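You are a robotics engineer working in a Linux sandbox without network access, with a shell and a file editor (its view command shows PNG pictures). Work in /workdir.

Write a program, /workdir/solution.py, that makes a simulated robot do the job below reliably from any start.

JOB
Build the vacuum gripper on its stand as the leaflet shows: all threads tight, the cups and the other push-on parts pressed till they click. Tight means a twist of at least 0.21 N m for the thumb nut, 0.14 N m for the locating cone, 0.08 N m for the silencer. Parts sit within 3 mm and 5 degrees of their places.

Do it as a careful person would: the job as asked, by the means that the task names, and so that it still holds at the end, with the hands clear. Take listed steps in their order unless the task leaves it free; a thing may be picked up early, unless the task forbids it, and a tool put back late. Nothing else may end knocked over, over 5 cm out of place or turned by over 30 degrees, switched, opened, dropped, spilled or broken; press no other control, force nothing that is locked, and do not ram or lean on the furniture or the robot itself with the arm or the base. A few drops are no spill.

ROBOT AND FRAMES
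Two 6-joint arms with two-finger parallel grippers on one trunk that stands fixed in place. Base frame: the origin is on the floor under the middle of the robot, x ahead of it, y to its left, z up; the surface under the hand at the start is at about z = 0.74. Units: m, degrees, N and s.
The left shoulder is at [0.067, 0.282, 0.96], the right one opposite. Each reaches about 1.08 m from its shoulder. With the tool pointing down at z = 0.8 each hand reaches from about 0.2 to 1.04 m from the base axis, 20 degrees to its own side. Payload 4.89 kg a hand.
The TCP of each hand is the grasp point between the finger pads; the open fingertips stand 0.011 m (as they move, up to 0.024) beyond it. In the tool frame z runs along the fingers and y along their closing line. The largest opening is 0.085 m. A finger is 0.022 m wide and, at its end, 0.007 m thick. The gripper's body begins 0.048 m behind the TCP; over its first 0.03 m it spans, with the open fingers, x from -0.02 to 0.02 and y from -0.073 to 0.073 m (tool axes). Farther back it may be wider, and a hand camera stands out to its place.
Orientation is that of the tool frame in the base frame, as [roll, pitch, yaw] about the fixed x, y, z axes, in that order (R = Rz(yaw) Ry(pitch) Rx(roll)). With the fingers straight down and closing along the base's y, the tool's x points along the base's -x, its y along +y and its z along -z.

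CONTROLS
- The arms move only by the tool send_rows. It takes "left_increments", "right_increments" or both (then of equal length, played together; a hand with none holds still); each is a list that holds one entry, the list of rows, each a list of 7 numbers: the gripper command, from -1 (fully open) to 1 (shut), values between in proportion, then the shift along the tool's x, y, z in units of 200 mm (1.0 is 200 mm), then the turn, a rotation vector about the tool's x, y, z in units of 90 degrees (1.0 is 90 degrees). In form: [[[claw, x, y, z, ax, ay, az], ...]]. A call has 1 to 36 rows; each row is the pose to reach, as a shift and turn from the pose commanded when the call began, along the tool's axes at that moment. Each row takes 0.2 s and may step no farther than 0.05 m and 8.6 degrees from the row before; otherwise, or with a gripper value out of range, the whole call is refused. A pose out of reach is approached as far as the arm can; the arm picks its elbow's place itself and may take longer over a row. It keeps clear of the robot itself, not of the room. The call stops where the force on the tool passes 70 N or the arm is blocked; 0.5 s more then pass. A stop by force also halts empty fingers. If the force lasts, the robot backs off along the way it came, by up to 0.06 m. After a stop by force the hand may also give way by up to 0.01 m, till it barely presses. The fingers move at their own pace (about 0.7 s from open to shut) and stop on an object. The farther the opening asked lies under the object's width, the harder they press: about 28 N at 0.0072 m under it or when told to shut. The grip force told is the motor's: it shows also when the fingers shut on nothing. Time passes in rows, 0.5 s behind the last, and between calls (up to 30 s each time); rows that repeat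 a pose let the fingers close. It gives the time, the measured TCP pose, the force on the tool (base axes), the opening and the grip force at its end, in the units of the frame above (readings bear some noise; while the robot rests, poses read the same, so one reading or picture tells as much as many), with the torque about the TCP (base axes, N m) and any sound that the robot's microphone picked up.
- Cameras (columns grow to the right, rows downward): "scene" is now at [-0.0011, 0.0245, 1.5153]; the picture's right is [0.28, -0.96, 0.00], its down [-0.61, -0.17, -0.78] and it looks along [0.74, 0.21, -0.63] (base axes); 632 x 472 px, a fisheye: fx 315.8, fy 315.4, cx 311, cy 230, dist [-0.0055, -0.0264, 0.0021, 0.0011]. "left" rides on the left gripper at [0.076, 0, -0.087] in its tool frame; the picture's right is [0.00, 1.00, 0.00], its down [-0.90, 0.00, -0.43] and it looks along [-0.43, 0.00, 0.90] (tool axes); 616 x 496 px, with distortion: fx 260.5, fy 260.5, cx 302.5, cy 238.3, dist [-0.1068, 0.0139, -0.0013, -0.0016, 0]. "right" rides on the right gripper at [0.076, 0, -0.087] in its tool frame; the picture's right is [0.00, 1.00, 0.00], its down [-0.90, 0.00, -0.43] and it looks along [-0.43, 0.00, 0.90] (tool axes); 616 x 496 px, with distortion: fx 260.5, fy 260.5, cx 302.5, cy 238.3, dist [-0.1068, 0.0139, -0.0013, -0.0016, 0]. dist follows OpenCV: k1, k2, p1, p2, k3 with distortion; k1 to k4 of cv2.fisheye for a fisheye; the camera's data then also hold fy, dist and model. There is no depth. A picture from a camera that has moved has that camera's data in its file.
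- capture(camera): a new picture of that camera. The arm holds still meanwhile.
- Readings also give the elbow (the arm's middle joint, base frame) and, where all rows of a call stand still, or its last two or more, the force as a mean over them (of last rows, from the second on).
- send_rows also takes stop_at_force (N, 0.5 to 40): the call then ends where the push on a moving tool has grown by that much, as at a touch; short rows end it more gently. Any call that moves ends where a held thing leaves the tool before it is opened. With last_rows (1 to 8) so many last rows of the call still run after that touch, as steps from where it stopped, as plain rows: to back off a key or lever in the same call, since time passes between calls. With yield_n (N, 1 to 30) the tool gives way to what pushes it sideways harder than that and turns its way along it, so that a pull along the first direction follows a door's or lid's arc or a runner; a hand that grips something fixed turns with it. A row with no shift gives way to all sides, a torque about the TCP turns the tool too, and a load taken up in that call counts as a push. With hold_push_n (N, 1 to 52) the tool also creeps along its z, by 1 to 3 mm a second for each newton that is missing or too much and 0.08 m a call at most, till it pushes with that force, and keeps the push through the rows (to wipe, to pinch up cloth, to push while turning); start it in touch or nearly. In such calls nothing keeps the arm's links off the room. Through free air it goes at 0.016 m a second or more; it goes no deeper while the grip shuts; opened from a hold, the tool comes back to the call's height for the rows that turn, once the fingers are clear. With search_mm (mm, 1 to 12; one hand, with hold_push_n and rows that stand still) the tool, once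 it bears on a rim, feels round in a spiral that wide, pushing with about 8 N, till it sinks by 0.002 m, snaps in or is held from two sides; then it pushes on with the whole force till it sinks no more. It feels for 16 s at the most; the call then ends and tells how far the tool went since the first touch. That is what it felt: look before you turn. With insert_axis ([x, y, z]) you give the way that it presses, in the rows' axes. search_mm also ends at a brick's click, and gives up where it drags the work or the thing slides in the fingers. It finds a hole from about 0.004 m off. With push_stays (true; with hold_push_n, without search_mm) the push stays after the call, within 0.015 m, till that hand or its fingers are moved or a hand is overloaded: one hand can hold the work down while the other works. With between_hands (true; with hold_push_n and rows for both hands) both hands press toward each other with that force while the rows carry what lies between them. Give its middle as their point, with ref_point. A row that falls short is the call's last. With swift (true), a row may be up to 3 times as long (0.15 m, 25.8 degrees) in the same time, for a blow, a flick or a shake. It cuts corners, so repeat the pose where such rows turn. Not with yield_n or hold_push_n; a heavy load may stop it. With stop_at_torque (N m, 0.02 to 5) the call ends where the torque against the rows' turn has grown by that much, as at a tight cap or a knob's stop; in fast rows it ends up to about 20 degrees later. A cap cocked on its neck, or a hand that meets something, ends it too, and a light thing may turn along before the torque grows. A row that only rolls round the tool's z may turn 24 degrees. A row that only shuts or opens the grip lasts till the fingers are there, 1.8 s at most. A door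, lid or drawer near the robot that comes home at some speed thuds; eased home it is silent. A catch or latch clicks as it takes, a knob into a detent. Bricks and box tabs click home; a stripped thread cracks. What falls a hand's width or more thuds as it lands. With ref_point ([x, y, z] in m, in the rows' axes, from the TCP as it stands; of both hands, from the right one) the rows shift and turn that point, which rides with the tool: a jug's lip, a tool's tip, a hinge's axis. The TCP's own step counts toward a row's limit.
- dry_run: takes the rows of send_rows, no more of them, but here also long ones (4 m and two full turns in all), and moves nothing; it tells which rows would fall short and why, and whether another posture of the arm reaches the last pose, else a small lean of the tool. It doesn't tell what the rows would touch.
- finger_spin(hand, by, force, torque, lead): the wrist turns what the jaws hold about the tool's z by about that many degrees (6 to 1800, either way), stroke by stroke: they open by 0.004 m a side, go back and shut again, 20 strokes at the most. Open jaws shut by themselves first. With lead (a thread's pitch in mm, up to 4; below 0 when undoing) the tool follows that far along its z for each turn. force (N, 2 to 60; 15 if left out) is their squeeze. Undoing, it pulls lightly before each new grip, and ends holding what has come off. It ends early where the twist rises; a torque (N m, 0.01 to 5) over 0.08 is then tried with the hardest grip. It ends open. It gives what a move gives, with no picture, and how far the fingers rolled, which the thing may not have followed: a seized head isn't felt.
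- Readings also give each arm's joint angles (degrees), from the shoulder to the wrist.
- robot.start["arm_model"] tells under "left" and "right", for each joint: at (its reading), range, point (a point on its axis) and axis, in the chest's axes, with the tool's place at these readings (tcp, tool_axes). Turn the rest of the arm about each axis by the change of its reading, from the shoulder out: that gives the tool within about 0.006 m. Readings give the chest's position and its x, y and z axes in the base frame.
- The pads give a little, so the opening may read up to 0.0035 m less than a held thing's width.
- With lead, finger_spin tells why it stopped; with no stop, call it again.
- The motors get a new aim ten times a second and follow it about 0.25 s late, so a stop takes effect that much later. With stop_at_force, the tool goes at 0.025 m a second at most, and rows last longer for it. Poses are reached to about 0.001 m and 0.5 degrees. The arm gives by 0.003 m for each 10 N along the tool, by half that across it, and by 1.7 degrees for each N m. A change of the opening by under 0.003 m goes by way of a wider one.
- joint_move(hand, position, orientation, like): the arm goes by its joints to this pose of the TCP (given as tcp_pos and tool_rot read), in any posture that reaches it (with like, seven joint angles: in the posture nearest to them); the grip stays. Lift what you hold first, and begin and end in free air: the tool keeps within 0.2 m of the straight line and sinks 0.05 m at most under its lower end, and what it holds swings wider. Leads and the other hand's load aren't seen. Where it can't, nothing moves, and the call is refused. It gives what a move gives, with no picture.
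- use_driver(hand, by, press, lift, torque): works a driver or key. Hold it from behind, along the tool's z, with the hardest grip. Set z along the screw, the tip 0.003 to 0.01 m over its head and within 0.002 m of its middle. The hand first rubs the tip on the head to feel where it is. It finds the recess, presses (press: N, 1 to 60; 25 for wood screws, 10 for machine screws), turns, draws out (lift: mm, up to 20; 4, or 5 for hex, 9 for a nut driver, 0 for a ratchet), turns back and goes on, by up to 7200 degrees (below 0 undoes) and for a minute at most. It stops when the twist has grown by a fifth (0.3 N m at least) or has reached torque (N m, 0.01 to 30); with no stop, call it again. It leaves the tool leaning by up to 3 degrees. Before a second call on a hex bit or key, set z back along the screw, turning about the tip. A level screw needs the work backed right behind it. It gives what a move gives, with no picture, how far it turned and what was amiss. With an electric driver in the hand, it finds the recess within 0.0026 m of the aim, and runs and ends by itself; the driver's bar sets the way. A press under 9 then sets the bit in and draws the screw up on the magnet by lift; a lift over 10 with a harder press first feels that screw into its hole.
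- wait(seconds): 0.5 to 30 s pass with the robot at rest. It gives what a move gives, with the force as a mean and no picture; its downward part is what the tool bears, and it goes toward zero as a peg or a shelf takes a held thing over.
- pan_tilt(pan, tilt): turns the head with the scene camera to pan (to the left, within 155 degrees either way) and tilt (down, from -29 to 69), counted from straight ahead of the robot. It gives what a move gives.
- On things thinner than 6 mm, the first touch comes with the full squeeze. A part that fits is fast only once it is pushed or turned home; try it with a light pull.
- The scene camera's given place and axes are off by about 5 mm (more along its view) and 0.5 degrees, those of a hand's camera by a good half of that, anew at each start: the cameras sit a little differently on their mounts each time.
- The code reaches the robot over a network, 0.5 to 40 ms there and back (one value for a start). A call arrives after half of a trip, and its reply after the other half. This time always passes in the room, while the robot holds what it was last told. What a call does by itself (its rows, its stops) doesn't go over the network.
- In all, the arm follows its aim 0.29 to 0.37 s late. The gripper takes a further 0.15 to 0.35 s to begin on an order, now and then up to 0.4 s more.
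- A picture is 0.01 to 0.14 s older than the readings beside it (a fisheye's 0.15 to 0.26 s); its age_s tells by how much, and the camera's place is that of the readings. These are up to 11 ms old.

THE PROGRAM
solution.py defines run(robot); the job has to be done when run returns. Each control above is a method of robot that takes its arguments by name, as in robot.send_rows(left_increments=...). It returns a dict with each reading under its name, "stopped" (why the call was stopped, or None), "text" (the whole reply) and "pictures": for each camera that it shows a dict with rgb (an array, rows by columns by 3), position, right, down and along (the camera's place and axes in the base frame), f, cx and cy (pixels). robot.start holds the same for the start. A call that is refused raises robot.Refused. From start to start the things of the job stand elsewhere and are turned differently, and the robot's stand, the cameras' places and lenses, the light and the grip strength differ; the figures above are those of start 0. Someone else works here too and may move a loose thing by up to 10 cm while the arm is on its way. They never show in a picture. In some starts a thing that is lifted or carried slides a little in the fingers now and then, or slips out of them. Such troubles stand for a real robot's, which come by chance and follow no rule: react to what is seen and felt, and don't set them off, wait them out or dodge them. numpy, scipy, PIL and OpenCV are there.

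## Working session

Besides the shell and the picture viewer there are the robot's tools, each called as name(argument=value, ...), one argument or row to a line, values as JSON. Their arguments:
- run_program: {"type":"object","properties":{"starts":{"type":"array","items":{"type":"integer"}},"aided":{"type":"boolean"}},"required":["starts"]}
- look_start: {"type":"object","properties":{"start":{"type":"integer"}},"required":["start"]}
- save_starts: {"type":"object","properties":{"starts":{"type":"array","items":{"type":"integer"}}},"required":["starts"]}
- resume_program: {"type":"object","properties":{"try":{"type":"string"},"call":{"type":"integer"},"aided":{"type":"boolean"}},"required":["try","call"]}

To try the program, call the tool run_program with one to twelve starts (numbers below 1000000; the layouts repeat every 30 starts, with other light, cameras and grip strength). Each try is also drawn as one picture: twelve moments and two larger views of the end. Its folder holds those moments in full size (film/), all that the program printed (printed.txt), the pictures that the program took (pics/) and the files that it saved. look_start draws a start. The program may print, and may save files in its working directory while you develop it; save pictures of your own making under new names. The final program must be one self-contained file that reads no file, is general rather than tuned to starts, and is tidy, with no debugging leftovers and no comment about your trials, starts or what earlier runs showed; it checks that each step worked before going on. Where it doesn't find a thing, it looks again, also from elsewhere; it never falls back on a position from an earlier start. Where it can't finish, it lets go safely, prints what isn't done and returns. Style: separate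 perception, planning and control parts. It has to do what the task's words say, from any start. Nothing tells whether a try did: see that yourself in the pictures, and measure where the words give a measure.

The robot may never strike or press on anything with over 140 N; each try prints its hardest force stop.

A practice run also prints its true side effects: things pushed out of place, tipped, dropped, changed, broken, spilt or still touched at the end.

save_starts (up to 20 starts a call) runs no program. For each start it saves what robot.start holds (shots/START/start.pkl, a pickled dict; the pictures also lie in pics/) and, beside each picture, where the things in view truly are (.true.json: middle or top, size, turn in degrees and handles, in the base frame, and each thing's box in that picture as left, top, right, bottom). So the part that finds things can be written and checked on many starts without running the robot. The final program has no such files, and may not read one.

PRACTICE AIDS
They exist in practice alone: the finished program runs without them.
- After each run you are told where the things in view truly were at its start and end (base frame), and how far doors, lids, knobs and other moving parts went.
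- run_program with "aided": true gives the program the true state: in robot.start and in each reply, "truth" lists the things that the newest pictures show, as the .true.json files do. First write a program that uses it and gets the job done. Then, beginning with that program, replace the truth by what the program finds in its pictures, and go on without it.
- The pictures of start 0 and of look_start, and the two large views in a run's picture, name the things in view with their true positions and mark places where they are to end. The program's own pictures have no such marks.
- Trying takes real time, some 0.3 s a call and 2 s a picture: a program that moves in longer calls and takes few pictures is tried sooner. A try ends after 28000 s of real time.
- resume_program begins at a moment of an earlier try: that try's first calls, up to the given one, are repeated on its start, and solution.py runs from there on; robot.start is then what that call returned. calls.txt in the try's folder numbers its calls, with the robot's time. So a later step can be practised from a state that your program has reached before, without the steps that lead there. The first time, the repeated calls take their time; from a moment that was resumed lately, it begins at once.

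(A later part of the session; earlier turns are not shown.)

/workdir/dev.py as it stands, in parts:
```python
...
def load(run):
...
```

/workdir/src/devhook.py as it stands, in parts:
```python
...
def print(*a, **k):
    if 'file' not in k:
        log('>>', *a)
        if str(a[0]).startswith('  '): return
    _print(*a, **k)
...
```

View /workdir/v/a.png

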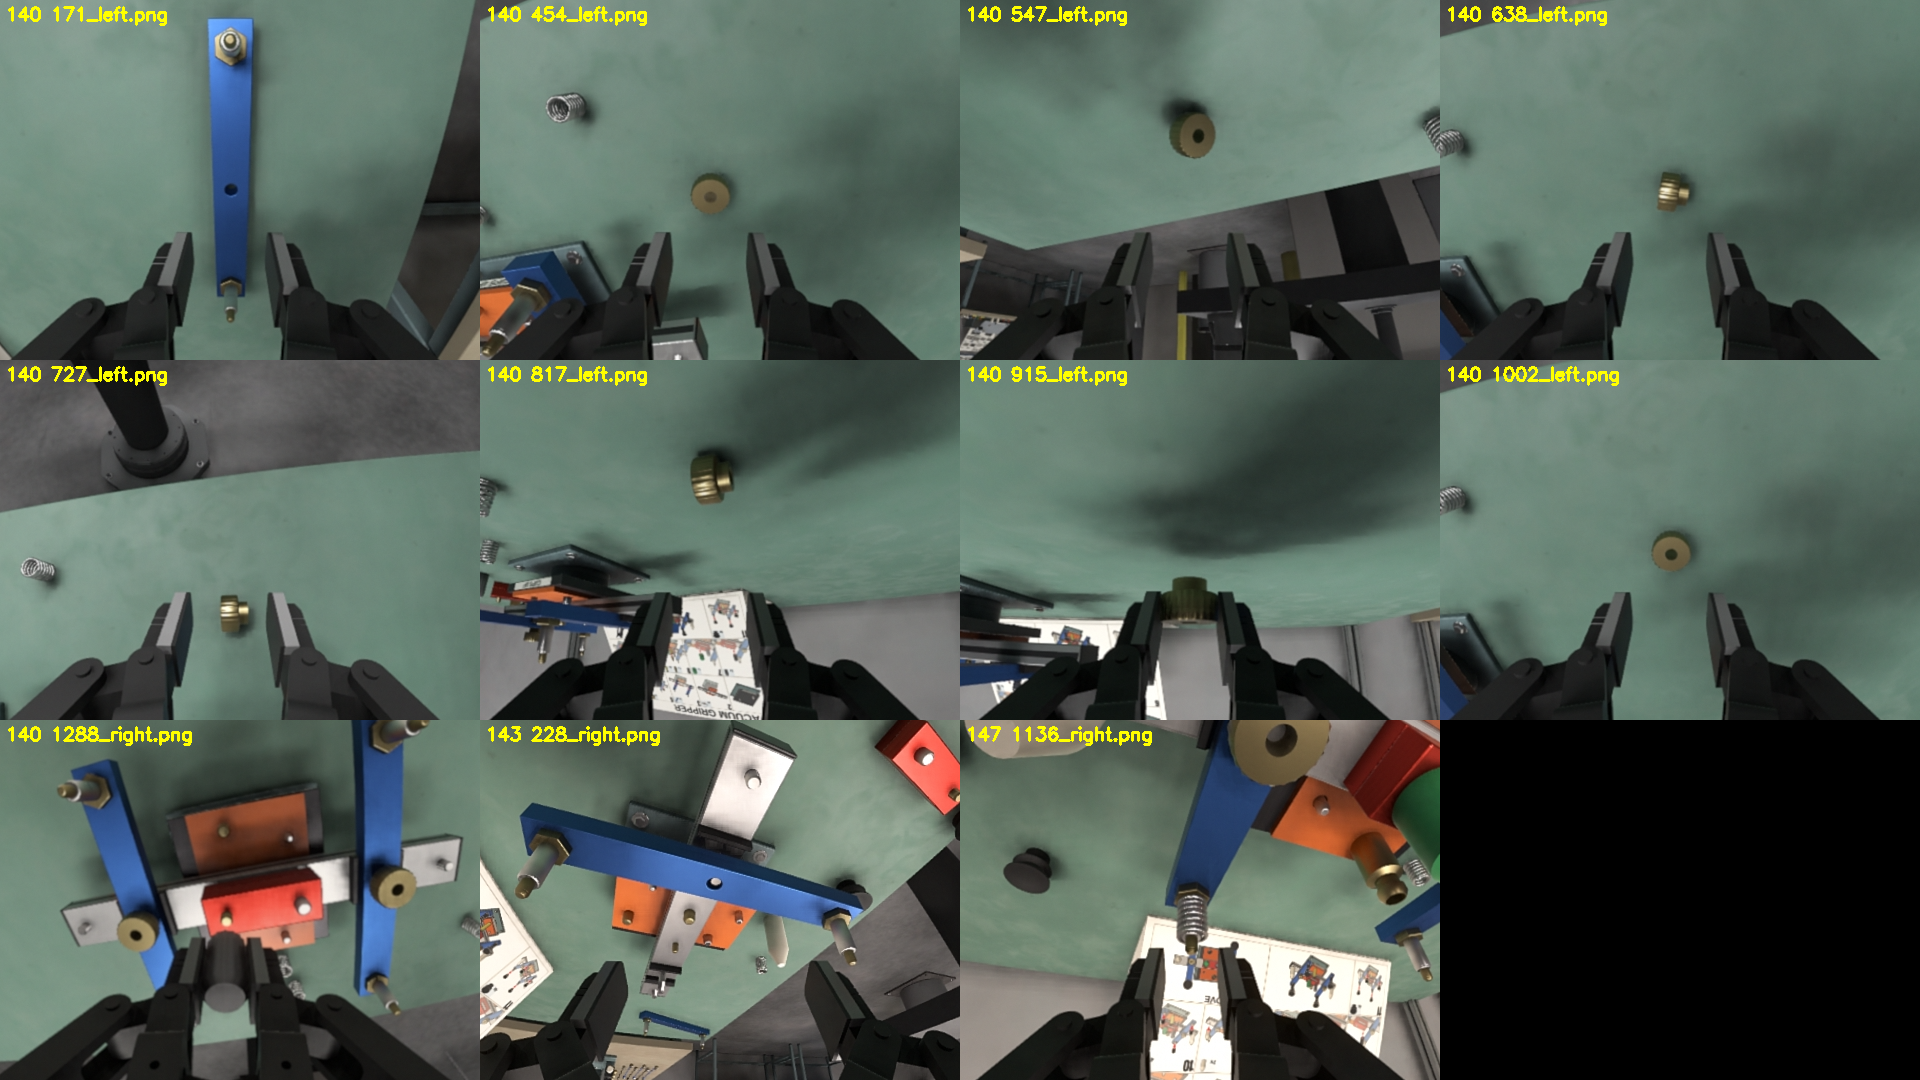

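```bash
cd /workdir && sed -n '/^class Camera/,/^class View/p' p/c_perception.py; sed -n '/^class View/,/def explain/p' p/c_perception.py | head -30; sed -n '/^def fit/,/^def check_parts/p;/^def suspects/,$p' p/c_perception.py; sed -n '/^def evidence/,/^def edge_offsets/p' p/c_perception.py; python - <<'E'
import glob,json,numpy as np
F=sorted(glob.glob('/workdir/runs/034_start140/pics/*.json'),key=lambda f:int(f.split('/')[-1].split('_')[0]))
print(' '.join('%s:%s'%(f.split('/')[-1][:-5].replace('_left','L').replace('_right','R'),','.join(str(int(x*100)) for x in json.load(open(f))['position'])) for f in F if 515<int(f.split('/')[-1].split('_')[0])<820 and ('left' in f)))
E
```

```text
class Camera:
    """A hand's camera: its lens, and how it sits on the tool."""

    def __init__(self, picture, tool):
        self.shape = picture["rgb"].shape[:2]
        self.focal, self.centre = np.array([picture["f"], picture["fy"]]), np.array([picture["cx"], picture["cy"]]) - 0.5
        self.bend = np.array(picture["dist"], float)
        pose = frame(picture["position"])
        pose[:3, :3] = Rotation.from_matrix(np.array([picture["right"], picture["down"], picture["along"]]).T).as_matrix()
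        self.mount = inverse(tool) @ pose
        matrix = np.array([[self.focal[0], 0, self.centre[0]], [0, self.focal[1], self.centre[1]], [0, 0, 1]])
        pixels = np.indices(self.shape, np.float32)[::-1].reshape(2, -1).T.reshape(-1, 1, 2).copy()
        flat = cv2.undistortPointsIter(pixels, matrix, self.bend, None, None, (cv2.TERM_CRITERIA_COUNT, 12, 0))
        self.rays = np.dstack([flat.reshape(*self.shape, 2), np.ones(self.shape, np.float32)])

    def project(self, points):
        """The pixels of points in the camera's frame."""
        k1, k2, p1, p2, k3 = map(float, self.bend)
        ahead = np.maximum(points[..., 2], 0.002)
        x, y = points[..., 0] / ahead, points[..., 1] / ahead
        square = x * x + y * y
        scale = 1 + square * (k1 + square * (k2 + square * k3)) + 2 * p1 * y + 2 * p2 * x
        return np.stack([(x * scale + p2 * square) * float(self.focal[0]) + float(self.centre[0]),
                         (y * scale + p1 * square) * float(self.focal[1]) + float(self.centre[1])], axis=-1)


class View:
class View:
    """One picture from a hand, and how much of it the known things explain."""

    def __init__(self, camera, rgb, tool, gap):
        self.camera, self.tool = camera, tool
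        self.image = cv2.GaussianBlur(rgb, (0, 0), 0.6)
        self.hand = Thing(Kind("hand", gripper(gap)), tool)
        self.shades = np.zeros(camera.shape, np.int32)
        for layer, axis in zip(shades(self.image), SHADE_AXES):
            self.shades = self.shades * len(axis) + np.clip(np.rint((layer - axis[0]) / (axis[1] - axis[0])), 0, len(axis) - 1).astype(np.int32)
        self.free = self.known = None

    @property
    def pose(self):
        return self.tool @ self.camera.mount

    def project(self, points):
        return self.camera.project(apply(inverse(self.pose), points))

    def cell(self, pixels, border=0):
        """Array indices of pixels, and which of them lie in the picture."""
        rows, columns = self.camera.shape
        u, v = pixels[..., 0], pixels[..., 1]
        inside = (u >= border) & (u <= columns - 1 - border) & (v >= border) & (v <= rows - 1 - border)
        return ((np.clip(v, 0, rows - 1) + 0.5).astype(np.int32), (np.clip(u, 0, columns - 1) + 0.5).astype(np.int32)), inside

    def may_show(self, thing):
        return in_sight(apply(inverse(self.pose), thing.middle), thing.kind.radius)

    def likelihood(self, paint, where=slice(None)):
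def fit(views, thing, others):
    """How well a thing's colours and its outline agree with the pictures."""
    return evidence(views, thing.kind, thing.pose[None])[0] + match(views, thing, [thing, *others])


def find_parts(views, scene, cameras):
    """Finds the parts that stand on the bench, the large ones first, and tunes the cameras on them."""
    for kinds in ((BEAM, CROSS_ARM, EJECTOR), (CONE, SENSOR, FILTER, PLUG, NUT, CUP, SILENCER, SPRING)):
        explain(views, scene, scene.things)
        for kind in [kind for kind in kinds for _ in range(scene.lacking().count(kind))]:
            pose, clearness = find(views, kind)
            if clearness > 0.4 and scene.inland(pose[:3, 3]) > -0.01:
                scene.loose.append(Thing(kind, pose))
                for view in views:
                    view.add(scene.loose[-1])
        slack, spans = ((5, 5, 0, 0, 0, 3), (10, 7, 4, 3)) if BEAM in kinds else ((1, 1, 0, 0, 0, 1), (4, 3, 2))
        refine(views, [Body([thing], slack) for thing in [scene.stand, *scene.loose]], scene.things, spans, cameras)
    for thing in [scene.stand, *scene.loose]:
        if thing.kind.keys:
            settle_ends(views, thing, scene)


def check_parts(views, scene):
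def suspects(views, scene, kind):
    """Where a missing part may be, the likeliest place first: on the bench, on top of other things, or on its seat."""
    explain(views, scene, scene.things)
    seats = [scene.seat(step) for step in scene.free_seats(kind)[:1]]
    for _ in range(4):
        on_top, clearness = find(views, kind, kind.tilts, Relief(scene.things))
        options = [find(views, kind, kind.tilts), (on_top, clearness - 0.1), *((seat, 0.3) for seat in seats)]
        pose, clearness = max(options, key=lambda option: option[1])
        if clearness < 0.12:
            return
        yield Thing(kind, pose)
        seats = [seat for seat in seats if seat is not pose]
        for view in views:
            view.add(Thing(kind, pose))


def ways_to_rest(views, scene, kind):
    """The likeliest poses of a missing part, each with its odds: on its pin, on the bench on each of its sides, or on other things."""
    for step in scene.free_seats(kind)[:1]:
        yield on_pin(views, scene.things, step, scene.seat(step)), 0.2
    for tilts, among in itertools.product([(tilt,) for tilt in kind.tilts], (None, Relief(scene.things))):
        pose, clearness = find(views, kind, tilts, among)
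        if clearness < 0.05:
            continue
        aloft, turned = among is not None, turned_about(pose[None], kind.middle, 180 * UP)[0]
        for pose in [pose, pose @ kind.end_for_end] if kind.round and aloft else [pose, turned] if not kind.round or tilts[0] % 180 else [pose]:
            part = Thing(kind, climb(views, kind, pose[None], among)[0])
            refine(views, [Body([part], (3, 3, 3 * aloft, 6 * aloft, 6 * aloft, 6))], [part, *scene.things], (7, 5, 3, 2))
            yield part, 0 if not aloft else -0.12 if among.room(part.hull).min() < 0.003 else -0.4


def identify(views, scene):
    """Tells from close views which of the missing parts is there, if any, and how it rests."""
    track_assembly(views, scene)
    explain(views, scene, scene.things)
    options = [option for kind in dict.fromkeys(scene.lacking()) for option in ways_to_rest(views, scene, kind)]
    merits = [fit(views, part, scene.things) + odds for part, odds in options]
    if max(merits, default=0) < 0.5:
        return None
    part = options[np.argmax(merits)][0]
    if part.kind.keys:
        settle_ends(views, part, scene)
    return part
def evidence(views, kind, poses, among=None):
    """For each pose: how much better the pictures are explained with such a thing, from 1 (wholly) down.
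    It counts against a pose if it cuts into the relief that it lies `among`."""
    points, normals, paints = kind.samples
    total, seen = np.zeros((2, len(poses)))
    for view in views:
        local = (inverse(view.pose) @ poses).astype(np.float32)
        near = in_sight(local[:, :3, :3] @ kind.middle + local[:, :3, 3], kind.radius)
        local = local[near]
        turned = local[:, :3, :3].transpose(0, 2, 1)
        places = (points + MM * normals).astype(np.float32) @ turned + local[:, None, :3, 3]
        where, inside = view.cell(view.camera.project(places))
        facing = np.maximum(-np.einsum("hnk,hnk->hn", normals.astype(np.float32) @ turned, places), 0)
        facing *= (inside & (places[..., 2] < view.free[where])) / np.sqrt(np.einsum("hnk,hnk->hn", places, places))
        gain = likelihoods()[paints, view.shades[where]].astype(np.float32) - view.known[where]
        total[near] += (facing * gain).sum(1)
        seen[near] += facing.sum(1)
    buried = among.meets(apply_each(poses, points), -0.002).mean(1) if among else 0
    return total / (seen + (3 if kind is LEAFLET else 0.1) * len(points)) / 4 - 3 * buried


def turned_about(poses, pivot, turns):
    """Poses, each turned about a point of its own by a rotation vector in the base's axes."""
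    rotations = Rotation.from_rotvec(turns, degrees=True).as_matrix()
    result = poses.copy()
    result[:, :3, :3] = rotations @ poses[:, :3, :3]
    result[:, :3, 3] += (poses[:, :3, :3] - result[:, :3, :3]) @ pivot
    return result


def guesses(views, kind, tilts, aloft, headings, chance):
    """Poses that put a point of the thing on a pixel of its colour that nothing explains yet."""
    points, _, paints = kind.samples
    paint = kind.solids[0].paint
    points = points[paints == list(PAINTS).index(paint)]
    eyes, rays = [], []
    for view in views:
        open_to_view = view.free > 0 if aloft else np.isinf(view.free)
        found = view.camera.rays[::2, ::2][(open_to_view & (view.likelihood(paint) - view.known > 2))[::2, ::2]]
        rays.append(found @ view.pose[:3, :3].T)
        eyes.append(np.tile(view.pose[:3, 3], (len(found), 1)))
    eyes, rays = np.vstack(eyes), np.vstack(rays)
    count = (4000 if aloft else 1200) if len(rays) else 0
    picks = chance.integers(max(len(rays), 1), size=count)
    poses = np.array([kind.resting(tilt) for tilt in tilts])[chance.integers(len(tilts), size=count)]
    poses = turned_about(poses, kind.middle, chance.uniform(*headings, (count, 1)) * UP)
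    poses[:, 2, 3] += TABLE + (chance.uniform(0, 0.1, count) if aloft else 0)
    marks = np.einsum("hij,hj->hi", poses[:, :3, :3], points[chance.integers(len(points), size=count)]) + poses[:, :3, 3]
    poses[:, :3, 3] += eyes[picks] + rays[picks] * (marks[:, 2:] - eyes[picks, 2:]) / rays[picks, 2:] - marks
    return poses


def find(views, kind, tilts=(0,), among=None, headings=(-180, 180)):
    """The pose that the pictures speak for most, and how clearly. `among` a relief, it need not lie on the bench."""
    poses = guesses(views, kind, tilts, among is not None, headings, np.random.default_rng(1))
    if not len(poses):
        return None, 0.0
    merits = np.concatenate([evidence(views, kind, poses[first:first + 500], among) for first in range(0, len(poses), 500)])
    return climb(views, kind, poses[np.argsort(-merits)[:10]], among)


def climb(views, kind, best, among=None):
    """Improves the poses by ever smaller random steps, and gives the best with its evidence."""
    chance, aloft = np.random.default_rng(2), among is not None
    for spread in (0.3, 0.2, 0.15, 0.1, 0.06, 0.04, 0.02, 0.01):
        shifts, turns = chance.normal(size=(2, len(best) * 40, 3)) * spread * chance.random((2, len(best) * 40, 1))
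        shifts[::40] = turns[::40] = 0
        poses = turned_about(np.repeat(best, 40, axis=0), kind.middle, np.degrees(turns) * (aloft, aloft, 1))
        poses[:, :3, 3] += shifts * kind.radius * (1, 1, aloft)
        merits = evidence(views, kind, poses, among)
        winners = merits.reshape(-1, 40).argmax(1) + 40 * np.arange(len(best))
        winners = winners[np.argsort(-merits[winners])][:max(2, len(best) - 3)]
        best = poses[winners]
    return best[0], float(merits[winners[0]])


def edge_offsets(image, pixels, normals, span):
521L:88,-2,99 524L:78,2,99 527L:74,-7,99 530L:84,-11,99 534L:77,32,88 538L:66,28,88 541L:65,16,88 544L:75,11,88 547L:86,16,87 557L:68,54,105 560L:68,33,105 563L:68,11,106 566L:85,11,102 570L:84,32,101 573L:85,55,101 612L:88,-2,99 615L:78,2,99 618L:74,-7,99 621L:84,-11,99 625L:76,32,88 628L:65,29,88 632L:64,16,88 635L:74,11,88 638L:66,23,93 646L:67,55,105 649L:68,33,105 652L:68,10,105 655L:85,11,102 658L:85,32,101 661L:84,55,101 700L:88,-2,99 703L:79,2,99 707L:74,-7,99 710L:84,-12,99 714L:76,32,88 717L:65,28,88 720L:64,16,88 723L:74,11,88 727L:74,21,96 736L:68,55,105 740L:68,32,105 743L:68,11,105 746L:85,10,101 749L:84,33,101 752L:85,54,101 791L:89,-2,99 794L:79,2,99 797L:74,-7,99 800L:84,-12,99 804L:76,31,88 807L:65,28,88 810L:64,16,88 813L:74,11,88 817L:61,27,85
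```

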